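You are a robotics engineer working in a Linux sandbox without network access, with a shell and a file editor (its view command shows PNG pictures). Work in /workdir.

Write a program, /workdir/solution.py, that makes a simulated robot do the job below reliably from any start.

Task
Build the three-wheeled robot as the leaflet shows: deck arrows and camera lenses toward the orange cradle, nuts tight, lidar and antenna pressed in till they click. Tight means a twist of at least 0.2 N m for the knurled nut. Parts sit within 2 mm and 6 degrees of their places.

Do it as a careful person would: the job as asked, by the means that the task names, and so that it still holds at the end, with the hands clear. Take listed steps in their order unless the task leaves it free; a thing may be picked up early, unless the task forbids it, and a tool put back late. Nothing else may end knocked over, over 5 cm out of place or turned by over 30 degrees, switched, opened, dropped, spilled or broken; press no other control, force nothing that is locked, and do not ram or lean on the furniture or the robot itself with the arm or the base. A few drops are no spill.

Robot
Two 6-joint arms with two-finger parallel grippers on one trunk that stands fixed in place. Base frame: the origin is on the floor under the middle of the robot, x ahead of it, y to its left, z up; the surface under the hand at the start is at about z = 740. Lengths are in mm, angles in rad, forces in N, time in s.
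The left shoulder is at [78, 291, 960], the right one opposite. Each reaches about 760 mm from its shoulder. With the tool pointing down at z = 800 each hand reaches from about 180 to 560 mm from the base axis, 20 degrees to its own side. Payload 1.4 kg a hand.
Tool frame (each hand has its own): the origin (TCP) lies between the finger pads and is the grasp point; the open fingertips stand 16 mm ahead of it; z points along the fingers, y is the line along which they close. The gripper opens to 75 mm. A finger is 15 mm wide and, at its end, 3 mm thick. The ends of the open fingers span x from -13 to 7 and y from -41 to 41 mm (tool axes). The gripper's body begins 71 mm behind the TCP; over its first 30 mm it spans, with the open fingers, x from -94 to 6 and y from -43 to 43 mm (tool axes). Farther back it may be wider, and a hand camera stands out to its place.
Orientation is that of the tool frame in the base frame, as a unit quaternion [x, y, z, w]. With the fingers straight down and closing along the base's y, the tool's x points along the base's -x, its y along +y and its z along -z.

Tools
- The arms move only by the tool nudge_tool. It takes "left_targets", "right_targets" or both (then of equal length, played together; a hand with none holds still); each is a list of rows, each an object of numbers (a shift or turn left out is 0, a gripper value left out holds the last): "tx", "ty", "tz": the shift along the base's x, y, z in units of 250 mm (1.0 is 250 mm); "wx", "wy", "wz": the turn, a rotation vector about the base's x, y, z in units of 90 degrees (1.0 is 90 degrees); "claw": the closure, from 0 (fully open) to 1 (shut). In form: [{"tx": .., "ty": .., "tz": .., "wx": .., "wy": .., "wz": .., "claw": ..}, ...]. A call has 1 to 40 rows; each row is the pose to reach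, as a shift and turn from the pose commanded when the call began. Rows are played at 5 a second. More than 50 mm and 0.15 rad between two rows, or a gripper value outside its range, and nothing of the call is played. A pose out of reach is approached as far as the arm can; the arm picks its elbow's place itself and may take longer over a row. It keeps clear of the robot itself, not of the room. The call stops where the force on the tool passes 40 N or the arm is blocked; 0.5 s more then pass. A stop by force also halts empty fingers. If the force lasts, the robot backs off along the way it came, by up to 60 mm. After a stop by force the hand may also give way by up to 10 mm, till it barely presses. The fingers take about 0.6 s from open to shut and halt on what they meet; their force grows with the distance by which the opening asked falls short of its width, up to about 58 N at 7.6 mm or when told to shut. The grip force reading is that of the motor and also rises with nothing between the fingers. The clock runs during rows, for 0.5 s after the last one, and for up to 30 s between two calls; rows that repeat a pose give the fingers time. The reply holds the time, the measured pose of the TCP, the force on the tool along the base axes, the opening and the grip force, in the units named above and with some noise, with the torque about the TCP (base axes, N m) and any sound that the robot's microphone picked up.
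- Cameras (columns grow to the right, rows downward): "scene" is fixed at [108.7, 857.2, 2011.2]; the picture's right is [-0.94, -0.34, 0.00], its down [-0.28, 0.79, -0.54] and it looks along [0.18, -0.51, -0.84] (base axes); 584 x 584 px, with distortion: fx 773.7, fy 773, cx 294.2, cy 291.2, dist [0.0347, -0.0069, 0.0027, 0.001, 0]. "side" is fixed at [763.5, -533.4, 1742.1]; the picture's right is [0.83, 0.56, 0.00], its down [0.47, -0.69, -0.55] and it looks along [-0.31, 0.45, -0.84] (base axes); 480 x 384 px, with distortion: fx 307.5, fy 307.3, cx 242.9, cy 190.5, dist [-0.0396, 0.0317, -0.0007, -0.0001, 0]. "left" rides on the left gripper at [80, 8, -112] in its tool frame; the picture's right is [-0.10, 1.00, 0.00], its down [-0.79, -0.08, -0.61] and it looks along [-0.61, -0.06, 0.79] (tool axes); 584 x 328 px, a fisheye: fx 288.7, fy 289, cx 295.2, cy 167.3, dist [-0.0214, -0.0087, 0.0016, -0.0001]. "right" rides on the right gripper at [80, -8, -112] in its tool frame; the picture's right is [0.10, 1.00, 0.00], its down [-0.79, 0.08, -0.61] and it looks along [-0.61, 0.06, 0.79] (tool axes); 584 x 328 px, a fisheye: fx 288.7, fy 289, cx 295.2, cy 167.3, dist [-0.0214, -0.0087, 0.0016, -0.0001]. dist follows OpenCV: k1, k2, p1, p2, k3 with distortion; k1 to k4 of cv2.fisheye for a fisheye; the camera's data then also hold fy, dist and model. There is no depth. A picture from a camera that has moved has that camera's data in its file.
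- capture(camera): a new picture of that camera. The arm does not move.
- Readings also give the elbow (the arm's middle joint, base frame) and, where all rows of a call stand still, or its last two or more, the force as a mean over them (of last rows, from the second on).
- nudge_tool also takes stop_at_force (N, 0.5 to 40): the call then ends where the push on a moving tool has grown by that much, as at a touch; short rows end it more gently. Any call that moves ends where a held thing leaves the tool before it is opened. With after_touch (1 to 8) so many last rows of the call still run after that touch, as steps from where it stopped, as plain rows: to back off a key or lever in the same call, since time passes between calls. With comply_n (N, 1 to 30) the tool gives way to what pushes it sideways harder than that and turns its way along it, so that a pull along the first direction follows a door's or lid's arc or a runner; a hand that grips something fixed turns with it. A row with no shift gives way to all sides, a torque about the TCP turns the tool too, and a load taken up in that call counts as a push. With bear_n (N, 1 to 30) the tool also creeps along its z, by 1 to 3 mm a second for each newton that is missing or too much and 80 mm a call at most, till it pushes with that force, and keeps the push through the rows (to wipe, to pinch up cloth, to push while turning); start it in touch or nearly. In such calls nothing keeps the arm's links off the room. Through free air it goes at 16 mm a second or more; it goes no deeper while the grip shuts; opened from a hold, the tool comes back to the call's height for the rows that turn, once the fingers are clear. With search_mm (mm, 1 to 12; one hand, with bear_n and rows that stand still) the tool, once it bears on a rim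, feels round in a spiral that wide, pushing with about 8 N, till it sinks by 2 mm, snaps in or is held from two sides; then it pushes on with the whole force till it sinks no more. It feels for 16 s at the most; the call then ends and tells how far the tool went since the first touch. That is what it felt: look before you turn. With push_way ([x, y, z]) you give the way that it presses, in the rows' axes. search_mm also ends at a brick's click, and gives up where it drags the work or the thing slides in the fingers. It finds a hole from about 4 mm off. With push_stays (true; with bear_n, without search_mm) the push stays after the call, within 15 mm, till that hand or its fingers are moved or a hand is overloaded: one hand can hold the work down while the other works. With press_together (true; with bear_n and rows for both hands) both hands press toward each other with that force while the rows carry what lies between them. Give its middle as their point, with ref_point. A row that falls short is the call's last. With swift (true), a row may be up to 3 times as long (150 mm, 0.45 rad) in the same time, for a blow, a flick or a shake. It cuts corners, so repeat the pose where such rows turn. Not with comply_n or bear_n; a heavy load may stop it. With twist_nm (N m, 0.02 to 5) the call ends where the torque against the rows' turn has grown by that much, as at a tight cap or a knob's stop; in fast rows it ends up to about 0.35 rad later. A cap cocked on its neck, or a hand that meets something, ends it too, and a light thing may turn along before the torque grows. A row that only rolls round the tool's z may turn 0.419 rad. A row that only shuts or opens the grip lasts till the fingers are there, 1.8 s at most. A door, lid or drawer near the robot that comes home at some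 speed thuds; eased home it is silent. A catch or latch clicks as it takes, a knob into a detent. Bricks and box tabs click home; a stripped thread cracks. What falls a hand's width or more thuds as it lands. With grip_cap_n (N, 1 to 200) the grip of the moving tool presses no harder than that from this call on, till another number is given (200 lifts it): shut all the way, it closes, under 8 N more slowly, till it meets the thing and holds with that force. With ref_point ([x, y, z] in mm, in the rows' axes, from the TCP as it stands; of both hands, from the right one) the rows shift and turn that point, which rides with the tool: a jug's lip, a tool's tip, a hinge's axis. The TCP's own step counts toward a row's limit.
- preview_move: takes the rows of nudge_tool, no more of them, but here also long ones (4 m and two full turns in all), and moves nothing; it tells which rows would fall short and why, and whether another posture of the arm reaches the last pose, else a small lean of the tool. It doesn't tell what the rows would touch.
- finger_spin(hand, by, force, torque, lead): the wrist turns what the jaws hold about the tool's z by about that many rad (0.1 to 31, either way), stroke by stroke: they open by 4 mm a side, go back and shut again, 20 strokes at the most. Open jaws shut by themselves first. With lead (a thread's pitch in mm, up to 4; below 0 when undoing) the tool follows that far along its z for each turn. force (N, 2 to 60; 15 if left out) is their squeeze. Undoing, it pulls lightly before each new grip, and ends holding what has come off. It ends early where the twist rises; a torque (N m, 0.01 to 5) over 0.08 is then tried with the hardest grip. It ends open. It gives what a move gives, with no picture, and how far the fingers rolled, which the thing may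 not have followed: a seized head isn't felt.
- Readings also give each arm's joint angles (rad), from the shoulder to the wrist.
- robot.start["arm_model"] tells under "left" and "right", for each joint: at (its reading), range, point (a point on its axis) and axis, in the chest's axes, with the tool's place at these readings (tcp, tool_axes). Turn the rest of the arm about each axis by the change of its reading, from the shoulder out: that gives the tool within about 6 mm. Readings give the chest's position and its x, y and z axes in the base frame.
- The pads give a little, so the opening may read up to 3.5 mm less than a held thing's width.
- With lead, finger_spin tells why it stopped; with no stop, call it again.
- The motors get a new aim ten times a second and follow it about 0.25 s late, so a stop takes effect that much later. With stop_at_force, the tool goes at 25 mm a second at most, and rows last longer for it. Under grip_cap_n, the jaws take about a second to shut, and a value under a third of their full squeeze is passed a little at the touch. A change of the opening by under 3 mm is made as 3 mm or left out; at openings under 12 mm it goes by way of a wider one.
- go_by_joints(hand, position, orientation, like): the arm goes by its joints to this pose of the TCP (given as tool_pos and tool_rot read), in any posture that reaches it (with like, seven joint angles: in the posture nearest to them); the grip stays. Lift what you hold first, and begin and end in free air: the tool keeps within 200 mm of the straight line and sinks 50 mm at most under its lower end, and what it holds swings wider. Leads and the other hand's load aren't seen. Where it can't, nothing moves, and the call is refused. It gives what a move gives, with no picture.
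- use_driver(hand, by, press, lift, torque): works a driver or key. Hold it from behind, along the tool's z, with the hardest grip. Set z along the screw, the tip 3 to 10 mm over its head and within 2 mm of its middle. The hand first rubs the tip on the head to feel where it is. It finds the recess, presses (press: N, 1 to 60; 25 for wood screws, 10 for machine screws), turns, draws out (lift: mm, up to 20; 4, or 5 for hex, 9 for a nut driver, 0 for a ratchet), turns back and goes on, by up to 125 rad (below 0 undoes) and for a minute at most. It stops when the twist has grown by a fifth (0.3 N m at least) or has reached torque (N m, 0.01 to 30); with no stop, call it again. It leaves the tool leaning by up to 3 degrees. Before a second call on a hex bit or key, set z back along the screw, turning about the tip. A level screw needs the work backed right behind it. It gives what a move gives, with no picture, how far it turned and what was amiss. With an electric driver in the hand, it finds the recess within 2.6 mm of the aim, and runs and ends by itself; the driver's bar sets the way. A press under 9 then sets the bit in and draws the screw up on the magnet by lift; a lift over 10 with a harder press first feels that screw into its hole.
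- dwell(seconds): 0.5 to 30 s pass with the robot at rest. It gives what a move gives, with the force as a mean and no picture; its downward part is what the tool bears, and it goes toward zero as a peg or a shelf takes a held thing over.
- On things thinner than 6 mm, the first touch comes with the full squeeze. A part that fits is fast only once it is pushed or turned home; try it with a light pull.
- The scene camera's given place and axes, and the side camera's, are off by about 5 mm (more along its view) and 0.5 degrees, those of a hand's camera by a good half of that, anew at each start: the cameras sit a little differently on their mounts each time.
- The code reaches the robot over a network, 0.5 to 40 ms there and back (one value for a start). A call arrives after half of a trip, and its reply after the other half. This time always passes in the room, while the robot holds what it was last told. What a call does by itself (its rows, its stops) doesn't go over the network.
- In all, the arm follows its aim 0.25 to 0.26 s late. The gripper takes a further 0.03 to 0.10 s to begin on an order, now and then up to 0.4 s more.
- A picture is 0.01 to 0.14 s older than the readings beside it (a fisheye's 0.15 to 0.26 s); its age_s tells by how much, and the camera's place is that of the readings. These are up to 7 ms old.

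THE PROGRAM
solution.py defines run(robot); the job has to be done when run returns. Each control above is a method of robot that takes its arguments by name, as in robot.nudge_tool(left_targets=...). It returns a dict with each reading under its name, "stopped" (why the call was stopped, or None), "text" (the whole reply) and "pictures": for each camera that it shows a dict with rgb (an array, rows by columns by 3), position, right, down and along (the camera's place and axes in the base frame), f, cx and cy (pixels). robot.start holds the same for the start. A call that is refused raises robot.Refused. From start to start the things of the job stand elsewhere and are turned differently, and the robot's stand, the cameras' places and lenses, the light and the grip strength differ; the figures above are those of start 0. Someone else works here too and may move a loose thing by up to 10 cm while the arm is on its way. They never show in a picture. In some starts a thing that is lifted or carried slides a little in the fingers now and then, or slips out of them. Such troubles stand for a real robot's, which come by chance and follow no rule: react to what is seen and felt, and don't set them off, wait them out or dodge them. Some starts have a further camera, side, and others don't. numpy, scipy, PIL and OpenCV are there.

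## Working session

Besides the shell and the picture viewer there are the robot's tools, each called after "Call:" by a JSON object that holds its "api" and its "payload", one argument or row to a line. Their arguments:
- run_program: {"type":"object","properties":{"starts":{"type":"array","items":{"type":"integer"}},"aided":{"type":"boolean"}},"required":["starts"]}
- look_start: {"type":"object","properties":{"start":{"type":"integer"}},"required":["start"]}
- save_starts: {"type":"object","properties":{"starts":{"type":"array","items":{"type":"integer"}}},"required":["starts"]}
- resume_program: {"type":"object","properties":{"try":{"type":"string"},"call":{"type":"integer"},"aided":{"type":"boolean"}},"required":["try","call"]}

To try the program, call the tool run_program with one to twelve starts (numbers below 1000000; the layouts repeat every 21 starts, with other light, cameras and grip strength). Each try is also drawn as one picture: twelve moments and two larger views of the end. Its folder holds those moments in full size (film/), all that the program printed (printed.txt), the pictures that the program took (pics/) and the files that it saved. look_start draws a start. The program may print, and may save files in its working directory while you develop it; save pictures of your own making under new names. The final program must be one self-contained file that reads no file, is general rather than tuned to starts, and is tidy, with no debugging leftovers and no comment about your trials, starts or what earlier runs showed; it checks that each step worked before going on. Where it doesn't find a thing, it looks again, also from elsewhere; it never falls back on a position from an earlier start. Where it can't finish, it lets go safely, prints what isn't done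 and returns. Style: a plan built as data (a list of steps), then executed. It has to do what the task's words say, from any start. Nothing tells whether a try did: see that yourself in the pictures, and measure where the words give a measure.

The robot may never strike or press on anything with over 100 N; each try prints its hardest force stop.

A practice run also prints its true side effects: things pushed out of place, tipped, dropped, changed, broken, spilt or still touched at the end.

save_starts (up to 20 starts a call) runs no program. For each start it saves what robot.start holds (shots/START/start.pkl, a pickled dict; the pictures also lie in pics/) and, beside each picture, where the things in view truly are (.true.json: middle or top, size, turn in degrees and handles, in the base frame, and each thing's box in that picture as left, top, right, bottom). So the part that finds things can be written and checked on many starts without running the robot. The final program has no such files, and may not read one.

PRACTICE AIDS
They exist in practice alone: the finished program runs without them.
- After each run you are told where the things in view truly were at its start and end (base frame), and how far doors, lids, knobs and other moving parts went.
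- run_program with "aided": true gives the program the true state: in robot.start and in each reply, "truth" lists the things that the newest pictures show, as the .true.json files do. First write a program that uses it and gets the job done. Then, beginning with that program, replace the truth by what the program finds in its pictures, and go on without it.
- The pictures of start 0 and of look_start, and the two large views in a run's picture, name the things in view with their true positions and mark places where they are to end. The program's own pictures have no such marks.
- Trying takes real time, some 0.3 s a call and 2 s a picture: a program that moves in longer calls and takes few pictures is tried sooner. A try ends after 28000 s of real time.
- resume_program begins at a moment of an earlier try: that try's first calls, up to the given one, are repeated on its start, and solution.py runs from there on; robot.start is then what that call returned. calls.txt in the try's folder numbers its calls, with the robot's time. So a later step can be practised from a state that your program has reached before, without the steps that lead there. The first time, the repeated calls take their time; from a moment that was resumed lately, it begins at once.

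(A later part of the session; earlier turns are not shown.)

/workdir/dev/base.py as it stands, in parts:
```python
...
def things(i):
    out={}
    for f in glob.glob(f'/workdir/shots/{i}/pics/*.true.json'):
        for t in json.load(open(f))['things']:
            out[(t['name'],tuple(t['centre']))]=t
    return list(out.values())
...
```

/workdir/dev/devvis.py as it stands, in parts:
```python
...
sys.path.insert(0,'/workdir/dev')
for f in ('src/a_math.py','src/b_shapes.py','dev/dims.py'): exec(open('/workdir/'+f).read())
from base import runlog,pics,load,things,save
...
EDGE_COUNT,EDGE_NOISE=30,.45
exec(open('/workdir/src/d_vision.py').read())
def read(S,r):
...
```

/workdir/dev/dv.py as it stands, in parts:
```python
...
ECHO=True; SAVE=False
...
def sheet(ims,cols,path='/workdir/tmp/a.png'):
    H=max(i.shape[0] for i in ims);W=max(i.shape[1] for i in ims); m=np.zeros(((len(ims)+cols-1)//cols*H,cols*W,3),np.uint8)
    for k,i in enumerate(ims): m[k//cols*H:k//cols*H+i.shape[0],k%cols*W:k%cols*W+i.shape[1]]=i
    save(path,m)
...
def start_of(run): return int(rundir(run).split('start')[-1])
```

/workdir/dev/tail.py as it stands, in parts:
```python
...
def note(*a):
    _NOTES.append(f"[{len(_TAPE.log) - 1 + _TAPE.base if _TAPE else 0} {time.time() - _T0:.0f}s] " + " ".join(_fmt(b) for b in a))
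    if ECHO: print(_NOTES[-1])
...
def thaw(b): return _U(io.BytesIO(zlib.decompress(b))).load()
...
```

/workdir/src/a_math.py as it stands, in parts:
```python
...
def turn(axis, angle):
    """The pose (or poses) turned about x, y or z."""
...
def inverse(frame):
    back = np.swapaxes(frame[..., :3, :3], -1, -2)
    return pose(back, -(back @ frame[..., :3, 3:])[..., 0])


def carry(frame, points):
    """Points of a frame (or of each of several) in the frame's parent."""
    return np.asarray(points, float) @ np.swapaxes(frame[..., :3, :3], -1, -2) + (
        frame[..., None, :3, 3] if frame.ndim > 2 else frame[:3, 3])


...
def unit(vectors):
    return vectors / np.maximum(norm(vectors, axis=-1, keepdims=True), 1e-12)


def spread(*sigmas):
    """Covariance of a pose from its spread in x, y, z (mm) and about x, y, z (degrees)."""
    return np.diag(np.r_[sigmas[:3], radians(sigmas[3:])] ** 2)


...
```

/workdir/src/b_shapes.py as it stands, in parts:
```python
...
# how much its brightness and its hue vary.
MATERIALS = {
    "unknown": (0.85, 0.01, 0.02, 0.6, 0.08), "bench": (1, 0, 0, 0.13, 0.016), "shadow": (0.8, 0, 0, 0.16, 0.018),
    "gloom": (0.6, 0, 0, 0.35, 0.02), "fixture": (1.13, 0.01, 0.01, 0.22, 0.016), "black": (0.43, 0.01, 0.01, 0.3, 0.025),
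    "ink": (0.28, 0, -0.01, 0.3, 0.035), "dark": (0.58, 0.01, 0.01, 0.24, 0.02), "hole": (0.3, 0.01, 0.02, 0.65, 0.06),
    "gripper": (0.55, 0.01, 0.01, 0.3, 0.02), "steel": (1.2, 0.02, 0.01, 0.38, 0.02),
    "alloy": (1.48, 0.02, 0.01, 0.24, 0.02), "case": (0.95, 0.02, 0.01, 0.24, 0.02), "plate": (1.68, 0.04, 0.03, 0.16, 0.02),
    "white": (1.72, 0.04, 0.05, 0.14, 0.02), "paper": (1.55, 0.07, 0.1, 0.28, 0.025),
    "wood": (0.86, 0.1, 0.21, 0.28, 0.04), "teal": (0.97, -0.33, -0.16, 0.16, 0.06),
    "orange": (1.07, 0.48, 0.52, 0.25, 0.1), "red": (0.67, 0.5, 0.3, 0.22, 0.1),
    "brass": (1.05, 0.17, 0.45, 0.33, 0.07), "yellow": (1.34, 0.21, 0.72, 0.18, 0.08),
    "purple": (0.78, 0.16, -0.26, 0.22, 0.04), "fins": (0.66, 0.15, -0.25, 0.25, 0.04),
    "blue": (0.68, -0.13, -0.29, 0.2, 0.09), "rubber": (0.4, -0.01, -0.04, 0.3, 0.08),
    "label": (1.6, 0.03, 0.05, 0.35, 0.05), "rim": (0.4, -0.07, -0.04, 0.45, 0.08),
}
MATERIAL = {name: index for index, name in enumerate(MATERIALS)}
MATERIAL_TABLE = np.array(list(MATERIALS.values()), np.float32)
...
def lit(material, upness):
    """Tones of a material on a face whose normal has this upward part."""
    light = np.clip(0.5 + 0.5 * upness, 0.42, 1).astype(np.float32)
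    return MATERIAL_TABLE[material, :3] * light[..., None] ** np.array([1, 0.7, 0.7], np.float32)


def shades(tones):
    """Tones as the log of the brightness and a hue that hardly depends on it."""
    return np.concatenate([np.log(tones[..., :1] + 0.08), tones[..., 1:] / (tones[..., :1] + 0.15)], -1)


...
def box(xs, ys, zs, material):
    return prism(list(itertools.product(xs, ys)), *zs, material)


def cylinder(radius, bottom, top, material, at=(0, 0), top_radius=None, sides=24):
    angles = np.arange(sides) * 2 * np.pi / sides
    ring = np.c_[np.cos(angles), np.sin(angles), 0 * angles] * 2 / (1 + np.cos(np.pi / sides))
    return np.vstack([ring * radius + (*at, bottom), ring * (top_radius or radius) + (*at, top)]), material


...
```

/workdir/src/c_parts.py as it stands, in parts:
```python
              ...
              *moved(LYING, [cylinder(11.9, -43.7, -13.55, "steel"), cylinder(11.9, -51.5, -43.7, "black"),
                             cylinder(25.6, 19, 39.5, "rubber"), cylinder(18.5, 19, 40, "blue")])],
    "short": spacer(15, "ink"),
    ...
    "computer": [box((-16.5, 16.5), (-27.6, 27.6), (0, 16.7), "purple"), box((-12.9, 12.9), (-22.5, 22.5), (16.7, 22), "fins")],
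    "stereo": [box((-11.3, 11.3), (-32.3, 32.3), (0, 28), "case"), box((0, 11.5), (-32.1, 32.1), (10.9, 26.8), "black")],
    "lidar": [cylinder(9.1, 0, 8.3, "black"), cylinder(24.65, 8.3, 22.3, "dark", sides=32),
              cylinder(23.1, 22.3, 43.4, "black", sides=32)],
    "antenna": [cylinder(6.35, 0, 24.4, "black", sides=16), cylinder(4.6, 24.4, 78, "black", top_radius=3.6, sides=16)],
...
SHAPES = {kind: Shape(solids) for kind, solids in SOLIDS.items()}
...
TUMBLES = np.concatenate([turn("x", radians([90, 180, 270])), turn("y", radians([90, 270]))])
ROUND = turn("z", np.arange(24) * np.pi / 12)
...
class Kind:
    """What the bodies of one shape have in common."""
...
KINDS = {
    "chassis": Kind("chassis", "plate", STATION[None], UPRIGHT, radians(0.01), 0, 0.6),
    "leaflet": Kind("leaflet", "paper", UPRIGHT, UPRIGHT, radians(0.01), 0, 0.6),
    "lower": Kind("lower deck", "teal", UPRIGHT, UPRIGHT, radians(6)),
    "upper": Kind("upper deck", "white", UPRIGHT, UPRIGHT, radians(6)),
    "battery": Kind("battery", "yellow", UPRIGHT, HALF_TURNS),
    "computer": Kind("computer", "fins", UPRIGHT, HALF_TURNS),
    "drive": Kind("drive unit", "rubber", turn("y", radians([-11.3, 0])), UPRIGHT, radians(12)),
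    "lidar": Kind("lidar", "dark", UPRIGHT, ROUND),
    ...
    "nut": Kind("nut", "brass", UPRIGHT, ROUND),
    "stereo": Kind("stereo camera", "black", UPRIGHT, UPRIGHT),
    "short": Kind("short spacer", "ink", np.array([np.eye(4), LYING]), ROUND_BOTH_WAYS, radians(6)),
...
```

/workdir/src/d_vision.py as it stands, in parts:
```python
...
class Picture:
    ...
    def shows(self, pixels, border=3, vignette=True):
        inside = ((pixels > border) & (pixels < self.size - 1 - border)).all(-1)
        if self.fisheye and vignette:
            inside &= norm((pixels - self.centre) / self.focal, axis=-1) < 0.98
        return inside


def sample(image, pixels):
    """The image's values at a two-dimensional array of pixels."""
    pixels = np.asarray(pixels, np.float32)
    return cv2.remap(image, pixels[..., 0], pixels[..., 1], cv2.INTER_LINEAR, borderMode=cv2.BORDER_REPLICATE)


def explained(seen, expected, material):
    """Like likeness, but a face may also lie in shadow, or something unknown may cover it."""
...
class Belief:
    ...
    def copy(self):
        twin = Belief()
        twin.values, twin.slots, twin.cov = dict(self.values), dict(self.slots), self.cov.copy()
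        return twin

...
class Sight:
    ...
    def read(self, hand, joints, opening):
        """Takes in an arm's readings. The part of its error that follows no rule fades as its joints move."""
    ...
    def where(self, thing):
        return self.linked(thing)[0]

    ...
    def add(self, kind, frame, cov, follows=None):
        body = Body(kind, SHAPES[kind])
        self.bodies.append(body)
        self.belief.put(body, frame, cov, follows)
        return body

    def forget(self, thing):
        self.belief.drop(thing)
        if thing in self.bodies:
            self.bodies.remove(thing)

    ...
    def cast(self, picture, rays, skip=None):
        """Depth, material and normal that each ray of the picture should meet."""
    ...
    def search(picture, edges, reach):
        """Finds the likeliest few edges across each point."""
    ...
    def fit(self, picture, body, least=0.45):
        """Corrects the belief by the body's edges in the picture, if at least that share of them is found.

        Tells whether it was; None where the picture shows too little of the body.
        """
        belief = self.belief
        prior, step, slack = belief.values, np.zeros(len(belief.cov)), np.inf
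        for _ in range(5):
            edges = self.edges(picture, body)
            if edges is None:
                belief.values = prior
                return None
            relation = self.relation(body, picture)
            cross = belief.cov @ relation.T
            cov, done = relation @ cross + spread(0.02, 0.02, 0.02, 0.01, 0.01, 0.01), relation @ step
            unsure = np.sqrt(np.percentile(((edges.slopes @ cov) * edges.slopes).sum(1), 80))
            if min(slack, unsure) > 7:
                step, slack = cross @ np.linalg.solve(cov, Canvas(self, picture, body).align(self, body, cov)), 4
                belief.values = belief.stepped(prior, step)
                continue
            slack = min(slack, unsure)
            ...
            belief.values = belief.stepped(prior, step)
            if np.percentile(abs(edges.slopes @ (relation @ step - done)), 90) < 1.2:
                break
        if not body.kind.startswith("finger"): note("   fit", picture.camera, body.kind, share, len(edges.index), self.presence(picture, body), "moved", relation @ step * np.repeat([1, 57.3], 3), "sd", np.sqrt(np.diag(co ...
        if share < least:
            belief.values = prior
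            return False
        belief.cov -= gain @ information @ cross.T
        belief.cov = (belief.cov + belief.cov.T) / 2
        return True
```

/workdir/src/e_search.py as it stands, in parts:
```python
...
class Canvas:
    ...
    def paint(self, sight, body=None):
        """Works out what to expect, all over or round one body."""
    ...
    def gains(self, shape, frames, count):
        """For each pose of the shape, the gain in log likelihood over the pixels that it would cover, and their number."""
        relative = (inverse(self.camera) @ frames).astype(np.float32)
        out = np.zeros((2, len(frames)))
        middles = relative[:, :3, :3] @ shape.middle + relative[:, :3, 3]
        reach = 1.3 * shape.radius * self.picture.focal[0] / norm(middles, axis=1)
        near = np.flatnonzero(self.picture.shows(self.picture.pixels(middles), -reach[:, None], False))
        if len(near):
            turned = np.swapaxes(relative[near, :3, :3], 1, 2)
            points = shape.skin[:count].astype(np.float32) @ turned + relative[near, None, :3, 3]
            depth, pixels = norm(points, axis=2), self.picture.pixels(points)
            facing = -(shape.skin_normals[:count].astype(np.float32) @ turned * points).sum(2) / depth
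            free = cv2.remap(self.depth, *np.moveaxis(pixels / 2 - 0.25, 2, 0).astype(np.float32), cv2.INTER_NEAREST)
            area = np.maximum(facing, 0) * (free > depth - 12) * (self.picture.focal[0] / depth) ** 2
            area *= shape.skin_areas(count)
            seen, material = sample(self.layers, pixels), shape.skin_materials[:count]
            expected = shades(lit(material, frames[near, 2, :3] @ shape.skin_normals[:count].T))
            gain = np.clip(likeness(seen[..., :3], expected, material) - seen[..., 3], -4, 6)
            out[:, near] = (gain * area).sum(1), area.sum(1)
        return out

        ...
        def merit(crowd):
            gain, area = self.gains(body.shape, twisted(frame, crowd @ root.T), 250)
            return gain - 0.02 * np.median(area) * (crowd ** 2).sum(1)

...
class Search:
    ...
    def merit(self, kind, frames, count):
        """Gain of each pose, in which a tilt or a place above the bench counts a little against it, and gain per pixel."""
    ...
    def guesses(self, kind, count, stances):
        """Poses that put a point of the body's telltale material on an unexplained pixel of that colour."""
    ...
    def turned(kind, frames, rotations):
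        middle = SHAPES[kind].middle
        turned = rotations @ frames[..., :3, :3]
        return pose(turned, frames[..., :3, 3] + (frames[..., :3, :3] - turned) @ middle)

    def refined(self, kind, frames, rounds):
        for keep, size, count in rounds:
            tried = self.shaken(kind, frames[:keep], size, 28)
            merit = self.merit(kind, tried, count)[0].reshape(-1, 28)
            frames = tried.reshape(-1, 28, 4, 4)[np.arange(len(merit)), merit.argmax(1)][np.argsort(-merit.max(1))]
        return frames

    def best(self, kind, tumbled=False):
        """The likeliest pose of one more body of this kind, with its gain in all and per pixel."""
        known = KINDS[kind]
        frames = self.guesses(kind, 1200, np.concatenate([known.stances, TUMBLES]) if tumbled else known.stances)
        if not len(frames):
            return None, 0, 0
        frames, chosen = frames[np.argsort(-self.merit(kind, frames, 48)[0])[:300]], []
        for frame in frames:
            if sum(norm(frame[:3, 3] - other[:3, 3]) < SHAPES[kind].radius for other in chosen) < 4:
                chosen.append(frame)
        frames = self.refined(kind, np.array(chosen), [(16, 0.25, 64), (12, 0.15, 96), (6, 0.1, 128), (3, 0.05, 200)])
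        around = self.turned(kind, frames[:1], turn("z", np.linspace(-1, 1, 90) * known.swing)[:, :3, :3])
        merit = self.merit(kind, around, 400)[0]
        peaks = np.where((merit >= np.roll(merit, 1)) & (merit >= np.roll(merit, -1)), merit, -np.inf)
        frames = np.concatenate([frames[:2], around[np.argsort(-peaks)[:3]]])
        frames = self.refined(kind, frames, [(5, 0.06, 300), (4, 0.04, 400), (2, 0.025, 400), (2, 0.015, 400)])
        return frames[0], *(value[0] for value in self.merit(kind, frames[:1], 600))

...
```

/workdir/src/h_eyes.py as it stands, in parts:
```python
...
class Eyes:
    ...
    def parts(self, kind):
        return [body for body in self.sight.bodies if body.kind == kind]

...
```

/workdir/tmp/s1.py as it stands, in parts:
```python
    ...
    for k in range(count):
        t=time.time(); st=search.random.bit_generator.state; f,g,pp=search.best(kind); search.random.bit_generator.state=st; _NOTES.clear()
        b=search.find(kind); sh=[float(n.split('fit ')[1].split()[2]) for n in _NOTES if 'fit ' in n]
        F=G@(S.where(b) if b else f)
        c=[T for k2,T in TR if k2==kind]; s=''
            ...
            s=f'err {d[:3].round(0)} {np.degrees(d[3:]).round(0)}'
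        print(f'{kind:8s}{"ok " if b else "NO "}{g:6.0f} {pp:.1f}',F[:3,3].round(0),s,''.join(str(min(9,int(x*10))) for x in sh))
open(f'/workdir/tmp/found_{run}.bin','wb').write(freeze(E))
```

```bash
cd /workdir && python - <<'EOF'
s=open('src/d_vision.py').read()
s=s.replace("Tells whether it was; None where the picture shows too little of the body.","Gives the share, 0 if it is less, and None where the picture shows too little of the body.")
s=s.replace('''            belief.values = prior
            return False
''','''            belief.values = prior
            return 0.0
''').replace('''        belief.cov = (belief.cov + belief.cov.T) / 2
        return True''','''        belief.cov = (belief.cov + belief.cov.T) / 2
        return share''')
open('src/d_vision.py','w').write(s)
s=open('src/e_search.py').read()
s=s.replace("(free > depth - 12) * (self.picture.focal[0] / depth) ** 2","(free > depth - 12) * (self.picture.focal[0] / np.maximum(depth, 250)) ** 2")
a=s.index('    def best(')
s=s[:a]+'''    def distinct(self, kind, frames, apart, angle, count):
        """The first few of these poses that differ from all before them in place or, turns that don't matter aside, in angle."""
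        chosen = frames[:1]
        for frame in frames[1:]:
            likeness = np.einsum("nij,kij->nk", chosen[:, :3, :3], (frame @ KINDS[kind].turns)[:, :3, :3]).max(1)
            near = norm(chosen[:, :3, 3] - frame[:3, 3], axis=1) < apart
            if len(chosen) < count and not (near & (likeness > 1 + 2 * np.cos(angle))).any():
                chosen = np.concatenate([chosen, frame[None]])
        return chosen

    def candidates(self, kind, tumbled=False):
        """The likeliest few poses of one more body of this kind, each with its gain in all and per pixel."""
        known, radius = KINDS[kind], SHAPES[kind].radius
        frames = self.guesses(kind, 1200, np.concatenate([known.stances, TUMBLES]) if tumbled else known.stances)
        if not len(frames):
            return []
        frames = self.distinct(kind, frames[np.argsort(-self.merit(kind, frames, 48)[0])[:300]], radius, 0.9, 18)
        frames = self.refined(kind, frames, [(18, 0.25, 64), (14, 0.15, 96)])
        frames = self.refined(kind, self.distinct(kind, frames, radius / 2, 0.4, 6), [(6, 0.1, 128), (6, 0.05, 200)])
        if len(known.turns) < len(ROUND):
            turns, first = turn("z", np.linspace(-1, 1, 90) * known.swing), frames[0, :3, :3]
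            around = np.concatenate([self.turned(kind, frames[:1], axes @ turns[:, :3, :3] @ axes.T) for axes in (np.eye(3), first)])
            around = around[np.argsort(-self.merit(kind, around, 400)[0])]
            frames = np.concatenate([frames[:4], self.distinct(kind, around, radius, 0.4, 4)])
        frames = self.refined(kind, frames, [(8, 0.06, 300), (6, 0.04, 400)])
        frames = self.refined(kind, self.distinct(kind, frames, radius / 2, 0.4, 4), [(4, 0.025, 400), (4, 0.015, 400)])
        return [found for found in zip(frames, *self.merit(kind, frames, 700)) if found[1] > 40 and found[2] > 0.3]

    def fitted(self, kind, frame, most):
        """Adds a body and fits it to the pictures that show it best; gives it with the share of its edges that they show."""
        known, size = KINDS[kind], 2 + SHAPES[kind].radius / 40
        tilt = np.degrees(known.tilts)
        body = self.sight.add(kind, frame, spread(size, size, 0.1 + 3 * known.raised, tilt, tilt, 4))
        areas = np.array([canvas.gains(body.shape, frame[None], 100)[1, 0] for canvas in self.canvases])
        shares = [self.sight.fit(self.canvases[k].picture, body) for k in np.argsort(-areas)[:most] if areas[k] > 15]
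        shares = [share for share in shares if share is not None]
        return body, sum(shares) / (len(shares) + 0.2)

    def find(self, kind, tumbled=False):
        """Adds the body of this kind whose colours and edges are likeliest to the belief; None if there is no likely one."""
        sight, tried = self.sight, []
        for frame, gain, per_pixel in self.candidates(kind, tumbled):
            before = sight.belief.copy()
            body, share = self.fitted(kind, frame, 4)
            tried.append((share + 0.1 * np.log(gain), share, sight.where(body)))
            note("  candidate", kind, frame[:3, 3], gain, per_pixel, share)  #dbg
            sight.forget(body)
            sight.belief = before
            if share > 0.66:
                break
        _, share, frame = max(tried, key=lambda trial: trial[0], default=(0, 0, None))
        if share < 0.36:
            return None
        body, _ = self.fitted(kind, frame, 8)
        for canvas in self.canvases:
            canvas.paint(sight, body)
        return body
'''
open('src/e_search.py','w').write(s)
s=open('tmp/s1.py').read()
s=s.replace("st=search.random.bit_generator.state; f,g,pp=search.best(kind); search.random.bit_generator.state=st; ","")
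s=s.replace("sh=[float(n.split('fit ')[1].split()[2]) for n in _NOTES if 'fit ' in n]","sh=[n.split(']')[-1].split() for n in _NOTES if 'candidate' in n]; sh=' | '.join(f'{float(x[0]):.0f} {x[1][:3]} {x[2]}' for x in sh)")
s=s.replace("F=G@(S.where(b) if b else f)","F=G@(S.where(b) if b else np.eye(4))").replace("{g:6.0f} {pp:.1f}'","{time.time()-t:.0f}s'").replace("''.join(str(min(9,int(x*10))) for x in sh)","sh")
open('tmp/s1.py','w').write(s)
EOF
export OMP_NUM_THREADS=1; for p in "12_5 12_12" "12_7 12_10" "12_13 11_2"; do set -- $p; (python tmp/s1.py $1 > tmp/o_$1.txt 2>&1 & python tmp/s1.py $2 > tmp/o_$2.txt 2>&1; wait); cat tmp/o_$1.txt tmp/o_$2.txt; done
```

```text
12_5 canv 4.6
leaflet ok 3s [749. -57. 741.]  654305 1.9 0.54 | 357360 1.2 0.37
lower   ok 2s [606. 221. 752.] err [5. 0. 1.] [0. 0. 0.] 262491 3.6 0.77
upper   ok 2s [ 574. -255.  752.] err [ 4.  0. -0.] [ 0.  0. -0.] 222358 3.2 0.85
battery ok 1s [728. 376. 740.] err [ 0.  1. -0.] [ 1. -1.  0.] 29606 3.6 0.77
computerok 1s [382. 438. 741.] err [-1.  0.  1.] [1. 0. 0.] 30010 4.5 0.73
drive   ok 2s [385. 170. 771.] err [-0.  0. -0.] [ 2. -0. -0.] 15393 1.2 0.57 | 9553 0.6 0.65 | 7060 0.9 0.62 | 739 1.1 0.00
drive   ok 2s [340. 286. 769.] err [-0.  0. -2.] [ -4. -14.  -0.] 14450 1.1 0.36 | 6457 0.8 0.62 | 766 1.2 0.00
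drive   NO 2s [ 2. -0. -0.] err [-383. -170. -771.] [ -0.   0. 180.] 8704 0.7 0.00 | 712 1.0 0.00 | 639 0.7 0.00 | 551 0.9 0.00
lidar   NO 1s [ 2. -0. -0.]  12931 1.3 0.35 | 2005 4.2 0.00 | 1981 4.1 0.00 | 1959 4.1 0.00
antenna ok 1s [ 615. -410.  754.]  3893 3.0 0.89
long    ok 1s [387. -67. 764.] err [ 0.  0. -1.] [-0.  0.  2.] 6022 2.4 0.86
long    ok 1s [352. -23. 764.] err [ 0.  0. -1.] [ 0.  0. -0.] 5357 2.5 0.84
long    ok 1s [ 596. -503.  762.] err [ 0.  1. -3.] [-1. -0. -4.] 2463 2.2 0.85
nut     ok 1s [ 418. -525.  738.] err [-1.  0. -1.] [-1.  1. -7.] 7412 3.8 0.80
nut     ok 1s [ 753. -381.  738.] err [ 0.  0. -1.] [-1. -1.  1.] 4959 3.9 0.84
nut     ok 1s [ 576. -555.  738.] err [157. -30.  -1.] [-1. -0. -6.] 2537 3.3 0.80
stereo  ok 1s [ 452. -454.  737.] err [ 0.  1. -3.] [  1.  -1. 180.] 3896 0.5 0.00 | 3885 0.5 0.00 | 3339 0.4 0.72
short   ok 1s [389.   9. 755.] err [-0.  0. -0.] [-0.  0. -7.] 4942 3.5 0.82
short   ok 1s [ 363. -476.  753.] err [-0.  1. -2.] [ 1.  0. -5.] 4356 3.3 0.84
short   ok 1s [ 394. -283.  754.] err [ 0.  0. -1.] [-0.  0.  4.] 3784 2.7 0.88
12_12 canv 4.2
leaflet ok 3s [620.  24. 741.]  761762 1.7 0.68
lower   ok 2s [453. 270. 751.] err [ 1. -1. -0.] [-0.  0.  0.] 271972 3.5 0.80
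upper   ok 2s [ 421. -207.  753.] err [ 1. -2.  1.] [-0. -0. -0.] 115164 2.8 0.75
battery ok 1s [272. 479. 737.] err [ 0.  1. -3.] [ 1. -1.  1.] 9726 2.7 0.69
computerok 1s [527. 447. 738.] err [-0.  2. -2.] [0. 0. 0.] 23819 4.1 0.81
drive   ok 1s [281. 255. 761.] err [-1. -0. -1.] [-1. -1. -0.] 13964 1.1 0.62 | 3931 0.9 0.66
drive   ok 1s [235. 391. 769.] err [ 0.  1. -2.] [ 1. -1.  0.] 3737 0.9 0.66
drive   NO 1s [-6.  1. -0.] err [-210. -143. -762.] [ 9.  9. 86.] 218 2.1 0.00 | 188 1.8 0.00 | 185 1.9 0.00
lidar   ok 1s [ 349. -430.  741.]  7485 1.1 0.68
antenna ok 1s [ 465. -359.  754.]  2051 1.1 0.74
long    ok 1s [ 541. -295.  766.] err [1. 1. 1.] [-1. -3.  6.] 2185 1.9 0.70
long    ok 1s [ 515. -432.  765.] err [0. 1. 0.] [-1. -1.  6.] 2033 1.2 0.70
long    ok 1s [ 294. -310.  764.] err [ 1.  0. -1.] [-0. -0. -6.] 1985 1.4 0.75
nut     ok 1s [240. -32. 740.] err [0. 1. 0.] [-0.  1.  5.] 9124 3.4 0.78
nut     ok 1s [576. -84. 739.] err [ 2.  0. -0.] [ 1. -3. -5.] 7436 3.2 0.77
nut     ok 1s [ 579. -341.  740.] err [   5. -257.    1.] [ 0. -4. -6.] 4096 2.9 0.72
stereo  ok 1s [ 276. -156.  739.] err [ 0. -0. -1.] [-2. -0. -0.] 4518 0.7 0.64 | 4295 0.7 0.79
short   ok 1s [528.   4. 753.] err [ 0.  1. -2.] [-1.  1.  6.] 2751 1.6 0.80
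short   ok 1s [ 305. -241.  753.] err [ 0.  1. -2.] [-1. -0. -5.] 2041 2.6 0.62 | 1326 1.8 0.83
short   ok 1s [ 455. -314.  746.] err [-0.  0. -1.] [ 0. -0.  0.] 2035 2.6 0.62 | 1180 1.2 0.00 | 459 1.8 0.00 | 267 0.7 0.00
12_7 canv 4.3
leaflet ok 3s [765. -84. 741.]  388658 1.2 0.65 | 284506 1.0 0.39 | 208275 1.0 0.11
lower   ok 2s [606. 210. 748.] err [ 3. -1.  0.] [-5. -0. -0.] 222380 3.5 0.79
upper   ok 2s [ 573. -356.  752.] err [ 3. -1. -0.] [-0. -0. -0.] 249450 3.3 0.84
battery ok 1s [363. -22. 739.] err [ 0. -1. -1.] [ 0. -0. -1.] 64115 3.7 0.84
computerok 1s [435. 303. 740.] err [-0.  0. -0.] [ 0. -1. -0.] 21684 4.6 0.77
drive   ok 1s [385. 155. 770.] err [-0. -0. -1.] [-0. -0.  0.] 19438 1.3 0.64 | 16009 1.3 0.68
drive   ok 1s [385.  70. 770.] err [-0. -0. -1.] [ 1. -0.  0.] 20687 1.3 0.66 | 12778 0.9 0.63
drive   ok 1s [539. 376. 761.] err [-1.  1. -1.] [1. 0. 1.] 11037 0.8 0.63
lidar   ok 1s [ 324. -481.  740.]  11900 2.4 0.76
antenna ok 1s [ 616. -511.  751.]  4336 3.3 0.87
long    ok 1s [ 571. -459.  755.] err [ 1. -1. -1.] [ 2.  0. 10.] 5433 2.9 0.78
long    ok 1s [ 395. -459.  764.] err [ 1. -0. -1.] [0. 0. 3.] 4490 2.1 0.81
long    ok 1s [ 418. -635.  764.] err [ 1. -1. -1.] [-3. -1. -2.] 2329 2.6 0.84
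nut     ok 1s [ 340. -170.  739.] err [-0. -1. -0.] [-0.  1. -5.] 11895 3.9 0.84
nut     ok 1s [ 651. -221.  740.] err [311. -52.   0.] [ 1. -2. -1.] 10574 4.2 0.83
nut     ok 1s [ 440. -535.  740.] err [ 1. -0.  0.] [-2. -0.  5.] 7182 4.2 0.82
stereo  ok 1s [ 397. -168.  738.] err [ 0. -0. -2.] [-0.  0.  0.] 3264 0.3 0.82
short   ok 1s [372. -78. 754.] err [ 0.  0. -1.] [-0. -0. -2.] 5568 3.3 0.81
short   ok 1s [ 416. -281.  754.] err [ 1. -1. -1.] [-1. -0. -6.] 4213 2.8 0.87
short   ok 1s [ 451. -476.  754.] err [ 1. -0. -1.] [-0. -0.  7.] 3929 3.0 0.80
12_10 canv 4.3
leaflet ok 3s [736. -26. 741.]  547833 1.5 0.46 | 51750 0.3 0.31
lower   ok 2s [622. 302. 752.] err [-1. -0.  1.] [0. 7. 0.] 198262 3.2 0.00 | 193617 3.1 0.00 | 198269 3.2 0.73
upper   ok 2s [ 569. -154.  752.] err [-1.  1. -0.] [-0. -0.  0.] 186163 3.2 0.81
battery ok 1s [779. 411. 742.] err [1. 0. 2.] [ 0. -1. -0.] 20133 3.2 0.74
computerok 1s [631. 490. 741.] err [0. 0. 1.] [-0.  0.  0.] 18948 4.2 0.77
drive   ok 2s [385. 440. 770.] err [ 0. -0. -1.] [ 2. -0. -0.] 12877 1.0 0.62 | 9666 0.8 0.67
drive   ok 2s [522. 460. 762.] err [-0. -0.  0.] [ 1. -1. -0.] 11103 1.0 0.64 | 10640 0.9 0.62 | 6759 0.8 0.50
drive   ok 1s [470. 351. 762.] err [-1. -1.  0.] [ 0. -1.  0.] 10414 0.9 0.61
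lidar   ok 1s [ 321. -115.  741.]  5911 1.0 0.43 | 2511 0.5 0.00 | 1834 2.6 0.00 | 1785 2.6 0.00
antenna ok 1s [ 615. -310.  754.]  4846 2.5 0.80
long    ok 1s [ 610. -255.  746.] err [ 0.  0. -1.] [-2. -5.  1.] 6349 3.7 0.82
long    ok 1s [ 450. -179.  763.] err [-0. -0. -2.] [-0.  0. -6.] 2588 2.1 0.77
long    ok 1s [ 350. -192.  769.] err [-0. -0. -2.] [0. 0. 3.] 1561 2.2 0.83
nut     ok 1s [430. -74. 739.] err [-0. -1. -0.] [-0. -3.  0.] 8211 3.2 0.77
nut     ok 1s [ 653. -378.  739.] err [ 207. -256.   -1.] [-1. -2. -5.] 6206 3.7 0.81
nut     ok 1s [ 447. -122.  739.] err [ 1. -0. -0.] [-0. -3. -1.] 5669 3.3 0.74
stereo  NO 2s [-9. -2.  0.] err [-353.  406. -740.] [  0.   0. -38.] 1290 2.2 0.00 | 1114 1.9 0.00
short   ok 1s [368.  99. 755.] err [-0. -0.  0.] [-1.  0. -6.] 4473 3.1 0.81
short   ok 1s [ 460. -267.  752.] err [-1. -0. -3.] [0. 1. 6.] 2579 2.6 0.83
short   ok 1s [ 457. -365.  752.] err [ 0.  0. -3.] [ 0. -0. -2.] 2402 2.7 0.83
12_13 canv 5.6
leaflet NO 2s [ 2. -0. -0.]  513752 1.5 0.32 | 256737 1.1 0.00
lower   ok 2s [570. 315. 752.] err [0. 0. 1.] [0. 0. 0.] 213054 3.8 0.78
upper   ok 2s [ 570. -155.  752.] err [ 0. -0. -0.] [-0. -0. -0.] 188568 3.1 0.84
battery ok 1s [478. 460. 740.] err [-0.  1.  0.] [ 1. -0. -0.] 39910 3.4 0.80
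computerok 1s [720. 527. 741.] err [-1.  1.  1.] [-1. -1.  0.] 19462 4.6 0.76
drive   ok 1s [385. 355. 770.] err [ 0.  0. -1.] [ 1. -0.  0.] 15590 1.4 0.65 | 14581 1.3 0.63 | 10515 1.3 0.56
drive   ok 2s [385. 441. 771.] err [ 0.  1. -0.] [ 0. -0. -0.] 13938 1.3 0.63 | 9911 1.3 0.57
drive   ok 2s [378. 561. 762.] err [-1.  2. -0.] [-2. 12. -2.] 11042 1.4 0.58
lidar   ok 1s [ 445. -321.  739.]  16153 1.9 0.70
antenna ok 1s [ 616. -310.  749.]  5788 3.2 0.77
long    ok 1s [ 342. -107.  769.] err [ 0.  1. -2.] [ 0. -0.  6.] 6254 2.8 0.83
long    ok 1s [ 309. -198.  763.] err [ 0.  0. -2.] [-0. -0. -6.] 3455 2.4 0.84
long    ok 1s [ 679. -279.  763.] err [ 0. -0. -2.] [-0. -1.  6.] 3335 2.4 0.79
nut     ok 1s [374. 181. 740.] err [-0.  1.  0.] [ 0. -0.  6.] 12145 4.2 0.86
nut     ok 1s [ 407. -240.  739.] err [ 1. -0. -0.] [-0. -1. -4.] 8488 4.2 0.82
nut     ok 1s [ 366. -382.  739.] err [ -40. -142.   -1.] [-2. -1. -5.] 3810 4.1 0.84
stereo  NO 2s [ 2. -0. -0.] err [-778.  293. -740.] [-0.  0. 25.] 2565 0.6 0.12 | 2093 0.5 0.12 | 1801 0.3 0.00
short   ok 1s [362.  18. 755.] err [ 0.  1. -0.] [-1. -0.  0.] 4451 3.0 0.85
short   ok 1s [ 598. -266.  753.] err [ 0.  0. -2.] [-0. -0.  5.] 3089 2.5 0.81
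short   ok 1s [ 353. -272.  759.] err [ 0.  0. -2.] [-1.  1.  6.] 1192 1.9 0.86
11_2 canv 5.0
leaflet ok 3s [762.  42. 741.]  705428 1.8 0.79
lower   ok 2s [555. 227. 752.] err [ 0. -0.  0.] [-0.  0.  0.] 284903 3.8 0.72
upper   ok 2s [ 570. -255.  752.] err [-0. -0. -0.] [ 0.  0. -0.] 257821 3.6 0.84
battery ok 1s [531. 408. 739.] err [ 1.  0. -1.] [ 1. -1.  0.] 44763 3.5 0.78
computerok 1s [727. 383. 739.] err [ 0. -1. -1.] [ 0.  0. -0.] 18965 4.1 0.68
drive   ok 1s [386. 255. 770.] err [ 1. -0. -1.] [-1. -0.  0.] 15867 1.0 0.61 | 13144 1.2 0.63 | 9317 1.1 0.68
drive   ok 1s [418. 387. 761.] err [ 0. -1. -1.] [-2. 10.  2.] 15818 1.0 0.61 | 13188 1.2 0.64
drive   ok 1s [385. 171. 771.] err [ 0.  1. -0.] [ 2.  0. -0.] 15910 1.0 0.62
lidar   ok 1s [ 404. -284.  740.]  14772 1.7 0.71
antenna ok 1s [ 615. -410.  754.]  3751 2.6 0.81
long    ok 1s [ 762. -375.  763.] err [-0. -0. -2.] [-0. -0.  1.] 2934 2.5 0.80
long    ok 1s [ 341. -166.  771.] err [-0. -0.  0.] [ 0. -0. -5.] 2613 1.8 0.79
long    ok 1s [ 335. -496.  766.] err [-0.  0.  1.] [-1. -1. -7.] 1231 1.6 0.77
nut     ok 1s [ 693. -116.  739.] err [ 1.  0. -0.] [-1. -2.  6.] 10151 3.9 0.78
nut     ok 1s [ 412. -214.  740.] err [ 1. -0.  0.] [-1. -1. -5.] 9791 4.1 0.81
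nut     ok 1s [ 762. -309.  739.] err [  70. -193.   -1.] [-0. -2.  1.] 3855 3.3 0.76
stereo  NO 1s [ 4.  5. -0.] err [-424.  424. -740.] [  0.   0. -48.] 
short   ok 1s [387.  83. 755.] err [ 0. -0. -0.] [-0. -0.  5.] 5844 3.3 0.78
short   ok 1s [341. -39. 755.] err [0. 0. 0.] [-1. -0. -5.] 3348 2.6 0.83
short   ok 1s [ 708. -329.  753.] err [ 0.  0. -2.] [-0. -0.  4.] 2264 2.5 0.82
```

```bash
cd /workdir && N=180 python tmp/v1.py 12_10 344,-408,755 321,-115,760 && cp tmp/a.png tmp/m0.png && N=180 python tmp/v1.py 12_13 780,-293,755 && cp tmp/a.png tmp/m1.png && N=180 python tmp/v1.py 11_2 428,-419,755 && cp tmp/a.png tmp/m2.png && N=180 python tmp/v1.py 12_12 204,144,762 && cp tmp/a.png tmp/m3.png && N=180 python tmp/v1.py 12_5 527,468,762 && python -c "
import cv2,numpy as np
cv2.imwrite('tmp/a.png',np.vstack([cv2.imread(f'tmp/{n}.png') for n in ('m0','m1','m2','m3','a')]))"
```

```text
(no output)
```

View /workdir/tmp/a.png

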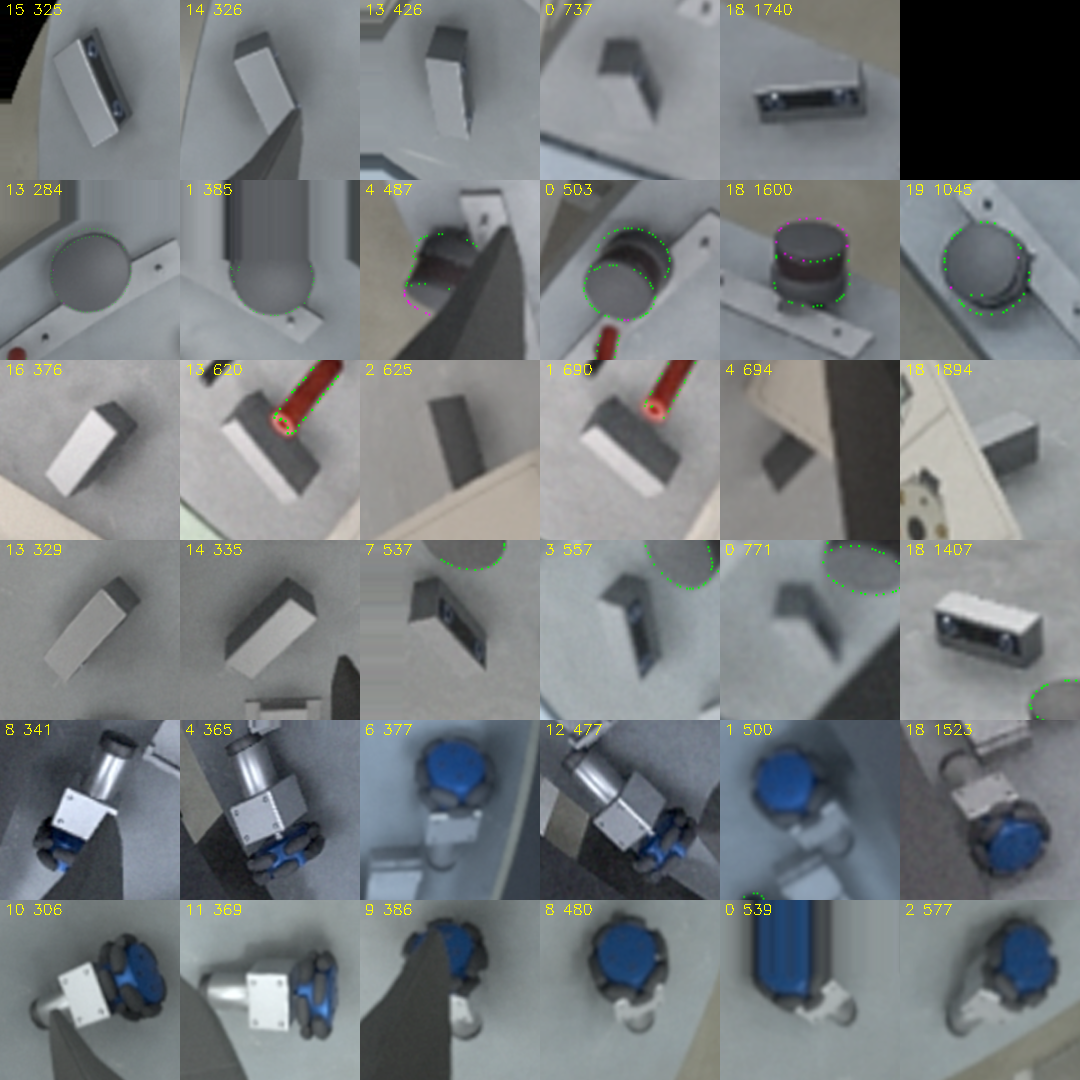

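```bash
cd /workdir && python - <<'EOF'
s=open('src/c_parts.py').read()
s=s.replace('''box((-11.3, 11.3), (-32.3, 32.3), (0, 28), "case"), box((0, 11.5), (-32.1, 32.1), (10.9, 26.8), "black")]''','''box((-11.3, 11.3), (-32.3, 32.3), (0, 27.95), "case"), box((-11.25, 11.25), (-32.25, 32.25), (1, 28), "fixture"),
               box((0, 11.4), (-30, 30), (10.9, 25.5), "hole")]''').replace('Kind("stereo camera", "black"','Kind("stereo camera", "case"')
open('src/c_parts.py','w').write(s)
s=open('src/b_shapes.py').read()
s=s.replace('"case": (0.95, 0.02, 0.01, 0.24, 0.02)','"case": (0.82, 0.01, 0.01, 0.22, 0.02)')
open('src/b_shapes.py','w').write(s)
s=open('src/e_search.py').read()
s=s.replace("found[2] > 0.3]","found[2] > 0.1]").replace("self.sight.fit(self.canvases[k].picture, body) for","self.sight.fit(self.canvases[k].picture, body, 0.33) for")
open('src/e_search.py','w').write(s)
EOF
cat > tmp/col5.py <<'EOF'
exec(open('/workdir/dev/dv.py').read()); ECHO=False
import collections
D=collections.defaultdict(list); names=list(MATERIALS)
for run in '12_5 12_12 12_7 12_10 12_13 11_2'.split():
    E=thaw(open(f'/workdir/tmp/found_{run}.bin','rb').read()); S=E.sight
    for body in S.bodies:
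        if body.kind not in sys.argv[1:]: continue
        for picture in E.album:
            shape, frame, camera = body.shape, S.where(body), S.where(picture)
            relative = inverse(camera) @ frame; points = carry(relative, shape.skin)
            rays, depth, pixels = unit(points), norm(points, axis=1), picture.pixels(points)
            facing = -(shape.skin_normals @ relative[:3, :3].T * rays).sum(1)
            seen = np.flatnonzero((facing > 0.3) & picture.shows(pixels)&(depth<520))
            if len(seen): seen = seen[S.cast(picture, rays[seen])[0] > depth[seen] - 2]
            if not len(seen): continue
            found = shades(sample(picture.tones, pixels[None, seen])[0]); m=shape.skin_materials[seen]; up=shape.skin_normals[seen] @ frame[2, :3]
            ex=shades(lit(m,up)); _, behind, normal = S.cast(picture, rays[seen], body)
            g=np.clip(likeness(found,ex,m)-explained(found, shades(lit(behind, normal[:, 2])), behind),-4,6)
            for i in range(len(seen)): D[body.kind,names[m[i]],int(up[i]>.35)+int(up[i]>.8)].append(np.r_[found[i]-ex[i],g[i]])
for k in sorted(D):
    a=np.array(D[k]); med=np.median(a,0); print(k,len(a),'off',med[:3],'sd',1.48*np.median(abs(a-med),0)[:3],'gain %.1f'%a[:,3].mean())
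EOF
python tmp/col5.py drive stereo lidar antenna
```

```text
('antenna', 'black', 0) 3957 off [ 0.23 -0.01 -0.02] sd [0.31 0.01 0.01] gain 3.1
('antenna', 'black', 2) 520 off [ 0.14 -0.01 -0.01] sd [0.34 0.01 0.01] gain 1.8
('drive', 'alloy', 0) 1267 off [-0.07 -0.01 -0.01] sd [0.22 0.01 0.01] gain 0.9
('drive', 'alloy', 2) 1704 off [-0.06  0.01  0.01] sd [0.24 0.01 0.01] gain 1.3
('drive', 'black', 0) 514 off [ 0.22 -0.02 -0.02] sd [0.32 0.01 0.01] gain 3.2
('drive', 'black', 1) 451 off [ 0.13 -0.01 -0.02] sd [0.27 0.01 0.01] gain 3.0
('drive', 'black', 2) 675 off [ 0.24 -0.   -0.01] sd [0.25 0.01 0.01] gain 1.5
('drive', 'blue', 0) 758 off [-0.17  0.03  0.03] sd [0.2  0.08 0.13] gain 3.4
('drive', 'blue', 1) 66 off [-0.57  0.02  0.03] sd [0.29 0.05 0.08] gain 2.0
('drive', 'blue', 2) 28 off [-0.42  0.    0.  ] sd [0.28 0.04 0.07] gain 2.1
('drive', 'rubber', 0) 1099 off [0.19 0.01 0.03] sd [0.36 0.03 0.05] gain 1.5
('drive', 'rubber', 1) 765 off [0.05 0.02 0.05] sd [0.28 0.02 0.03] gain 1.9
('drive', 'rubber', 2) 940 off [-0.05  0.01  0.03] sd [0.28 0.03 0.06] gain 1.7
('drive', 'steel', 0) 422 off [-0.14 -0.02 -0.02] sd [0.17 0.01 0.01] gain 1.9
('drive', 'steel', 1) 922 off [-0.26 -0.   -0.  ] sd [0.26 0.01 0.01] gain 0.4
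('drive', 'steel', 2) 1274 off [-0.05  0.    0.  ] sd [0.36 0.01 0.01] gain 0.8
('lidar', 'black', 0) 854 off [ 0.02  0.01 -0.01] sd [0.3  0.02 0.02] gain 4.2
('lidar', 'black', 2) 1717 off [ 0.32 -0.01 -0.02] sd [0.13 0.01 0.01] gain 0.2
('lidar', 'dark', 0) 614 off [-0.09 -0.01 -0.02] sd [0.21 0.01 0.01] gain 4.6
('lidar', 'dark', 2) 246 off [-0.42 -0.   -0.01] sd [0.35 0.01 0.01] gain 2.6
('stereo', 'case', 0) 1191 off [-0.04 -0.02 -0.03] sd [0.17 0.01 0.02] gain 2.7
('stereo', 'case', 2) 30 off [ 0.14 -0.   -0.  ] sd [0.22 0.01 0.01] gain -0.5
('stereo', 'fixture', 0) 5 off [ 0.32 -0.   -0.  ] sd [0.19 0.01 0.  ] gain -0.8
('stereo', 'fixture', 2) 2337 off [-0.04  0.    0.  ] sd [0.14 0.01 0.01] gain 0.5
('stereo', 'hole', 0) 214 off [ 0.67 -0.03 -0.05] sd [0.14 0.01 0.01] gain 1.3
('stereo', 'hole', 2) 5 off [ 0.67 -0.02 -0.06] sd [0.45 0.   0.01] gain -1.9
```

```bash
cd /workdir && python - <<'EOF'
s=open('src/c_parts.py').read()
s=s.replace('box((0, 11.4), (-30, 30), (10.9, 25.5), "hole")','box((0, 11.4), (-30, 30), (10.9, 25.5), "black")')
s=s.replace('cylinder(23.1, 22.3, 43.4, "black", sides=32)]','cylinder(23.1, 22.3, 43.35, "black", sides=32), cylinder(23.05, 23, 43.4, "dark", sides=32)]')
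s=s.replace('Kind("drive unit", "rubber"','Kind("drive unit", "black"').replace('cylinder(25.6, 19, 39.5, "rubber"), cylinder(18.5, 19, 40, "blue")','cylinder(25.6, 19, 39.5, "rubber"), cylinder(19, 19, 40, "blue")')
s=s.replace('Kind("drive unit", "black"','Kind("drive unit", "rubber"')
open('src/c_parts.py','w').write(s)
s=open('src/b_shapes.py').read()
a=s.index('MATERIALS = {'); b=s.index('MATERIAL = {name')
s=s[:a]+'''MATERIALS = {
    "unknown": (0.85, 0.01, 0.02, 0.6, 0.08), "bench": (1, 0, 0, 0.13, 0.016), "shadow": (0.8, 0, 0, 0.16, 0.018),
    "gloom": (0.6, 0, 0, 0.35, 0.02), "fixture": (1.13, 0.01, 0.01, 0.22, 0.016), "gripper": (0.55, 0.01, 0.01, 0.3, 0.02),
    "black": (0.47, 0, 0, 0.3, 0.02), "ink": (0.28, 0, -0.01, 0.3, 0.03), "dark": (0.6, 0, 0, 0.2, 0.018),
    "hole": (0.3, 0.01, 0.02, 0.65, 0.06), "rubber": (0.43, 0, -0.01, 0.32, 0.035), "rim": (0.4, -0.07, -0.04, 0.45, 0.08),
    "steel": (1.05, 0.01, 0, 0.33, 0.016), "alloy": (1.4, 0.02, 0.01, 0.24, 0.016), "case": (0.8, 0, 0, 0.2, 0.018),
    "plate": (1.68, 0.04, 0.03, 0.16, 0.02), "white": (1.72, 0.04, 0.05, 0.14, 0.02), "label": (1.6, 0.03, 0.05, 0.35, 0.05),
    "paper": (1.55, 0.07, 0.1, 0.28, 0.025), "wood": (0.86, 0.1, 0.21, 0.28, 0.04), "teal": (0.97, -0.33, -0.16, 0.16, 0.06),
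    "orange": (1.07, 0.48, 0.52, 0.25, 0.1), "red": (0.67, 0.5, 0.3, 0.22, 0.1), "brass": (1.05, 0.17, 0.45, 0.33, 0.07),
    "yellow": (1.34, 0.21, 0.72, 0.18, 0.08), "purple": (0.78, 0.16, -0.26, 0.22, 0.04),
    "fins": (0.66, 0.15, -0.25, 0.25, 0.04), "blue": (0.55, -0.1, -0.24, 0.25, 0.1),
}
'''+s[b:]
open('src/b_shapes.py','w').write(s)
s=open('tmp/s1.py').read()
s=s.replace("        print(f'{kind:8s}","        bad=not b or (c and (norm(d[:3])>5 or norm(d[3:])>.3) and not(kind=='nut' and norm(d[:3])>50) and kind not in('lower','upper')) or kind in os.environ.get('SHOW','')\n        if bad: print(f'{kind:8s}")
s+="print('total',round(time.time()-_T0))\n"
open('tmp/s1.py','w').write(s)
EOF
cat > tmp/s1all.sh <<'EOF'
export OMP_NUM_THREADS=1; for p in "12_5 12_12" "12_7 12_10" "12_13 11_2"; do set -- $p; (python tmp/s1.py $1 > tmp/o_$1.txt 2>&1 & python tmp/s1.py $2 > tmp/o_$2.txt 2>&1; wait); cat tmp/o_$1.txt tmp/o_$2.txt; done
EOF
SHOW=stereo,lidar bash tmp/s1all.sh
```

```text
12_5 canv 4.9
drive   ok 2s [523. 469. 762.] err [ 1.  1. -0.] [16. 12. -5.] 17580 1.4 0.48 | 1750 2.0 0.00 | 1576 1.8 0.00
lidar   ok 1s [ 553. -362.  742.]  16399 1.7 0.42 | 1801 3.8 0.00 | 1753 3.8 0.00 | 1721 3.7 0.00
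stereo  ok 1s [ 452. -454.  737.] err [-0.  1. -3.] [  1.  -0. 180.] 9735 1.3 0.79
total 35
12_12 canv 4.6
drive   NO 1s [-6.  1. -0.] err [-209. -143. -762.] [ 9.  9. 86.] 420 0.6 0.00 | 351 0.6 0.00 | 347 0.6 0.00 | 299 0.9 0.00
lidar   ok 1s [ 348. -429.  740.]  15760 2.5 0.71
stereo  ok 1s [ 276. -156.  739.] err [ 0.  0. -1.] [ -0.   3. 180.] 10055 1.6 0.67
total 33
12_7 canv 4.5
lidar   ok 1s [ 325. -480.  740.]  13255 2.6 0.78
antenna NO 2s [-4.  2.  0.]  7329 1.6 0.00 | 6908 1.5 0.08 | 6256 1.8 0.00 | 5927 1.6 0.00
stereo  ok 2s [ 397. -168.  738.] err [ 0. -0. -2.] [-0.  0.  0.] 12923 1.3 0.82
total 34
12_10 canv 4.4
lidar   ok 1s [ 320. -115.  741.]  10825 1.9 0.52 | 1924 3.0 0.00 | 1654 2.4 0.00
stereo  ok 1s [ 341. -408.  738.] err [-3.  0. -2.] [-2.  1. -0.] 4422 1.1 0.76
total 32
12_13 canv 4.3
lidar   ok 1s [ 445. -321.  739.]  21698 2.6 0.76
stereo  ok 1s [ 781. -292.  738.] err [ 1.  1. -2.] [-0. -0.  1.] 7413 2.2 0.84
total 35
11_2 canv 4.2
lidar   ok 1s [ 404. -284.  740.]  21122 2.6 0.75
stereo  ok 1s [ 429. -419.  739.] err [ 1. -0. -1.] [-1.  0. -1.] 8510 1.7 0.73
total 33
```

```bash
cd /workdir && cat > tmp/st.py <<'EOF'
exec(open('/workdir/dev/dv.py').read()); ECHO=False
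ims=[]
for run in '12_5 12_12 12_7 12_10 12_13 11_2'.split():
    E=thaw(open(f'/workdir/tmp/found_{run}.bin','rb').read()); S=E.sight; b=E.parts('stereo')[0]; F=S.where(b)
    T=[T for k,T in map(truthpose,things(start_of(run))) if k=='stereo'][0]
    if T[:3,0]@F[:3,0]<0: F=F@turn('z',np.pi)
    for side in (0,1):
        G=F@turn('z',np.pi*side); row=[]
        y,z=np.meshgrid(np.arange(-38,38,.4),np.arange(32,-4,-.4)); P=carry(G,np.stack([0*y+11.4,y,z],-1).reshape(-1,3))
        for p in E.album:
            C=S.where(p); c=carry(inverse(C),P); mid=c.mean(0); f=unit(C[:3,3]-P.mean(0))@G[:3,0]; res=f*p.focal[0]/norm(mid)
            if f>.15 and p.shows(p.pixels(mid)) and S.cast(p,unit(mid)[None])[0][0]>norm(mid)-8:
                im=cv2.remap(p.rgb,*np.moveaxis(p.pixels(c).reshape(*y.shape,2),2,0).astype(np.float32),cv2.INTER_CUBIC); im=(255*(im/255)**.6).astype(np.uint8)
                cv2.putText(im,f'{p.camera[:2]} {res:.2f}',(2,10),0,.35,(255,255,0),1); row.append((-res,im))
        row=[im for _,im in sorted(row,key=lambda r:r[0])][:3]; ims+=row+[np.zeros((90,190,3),np.uint8)]*(3-len(row))
sheet(ims,6)
EOF
python tmp/st.py
```

```text
(no output)
```

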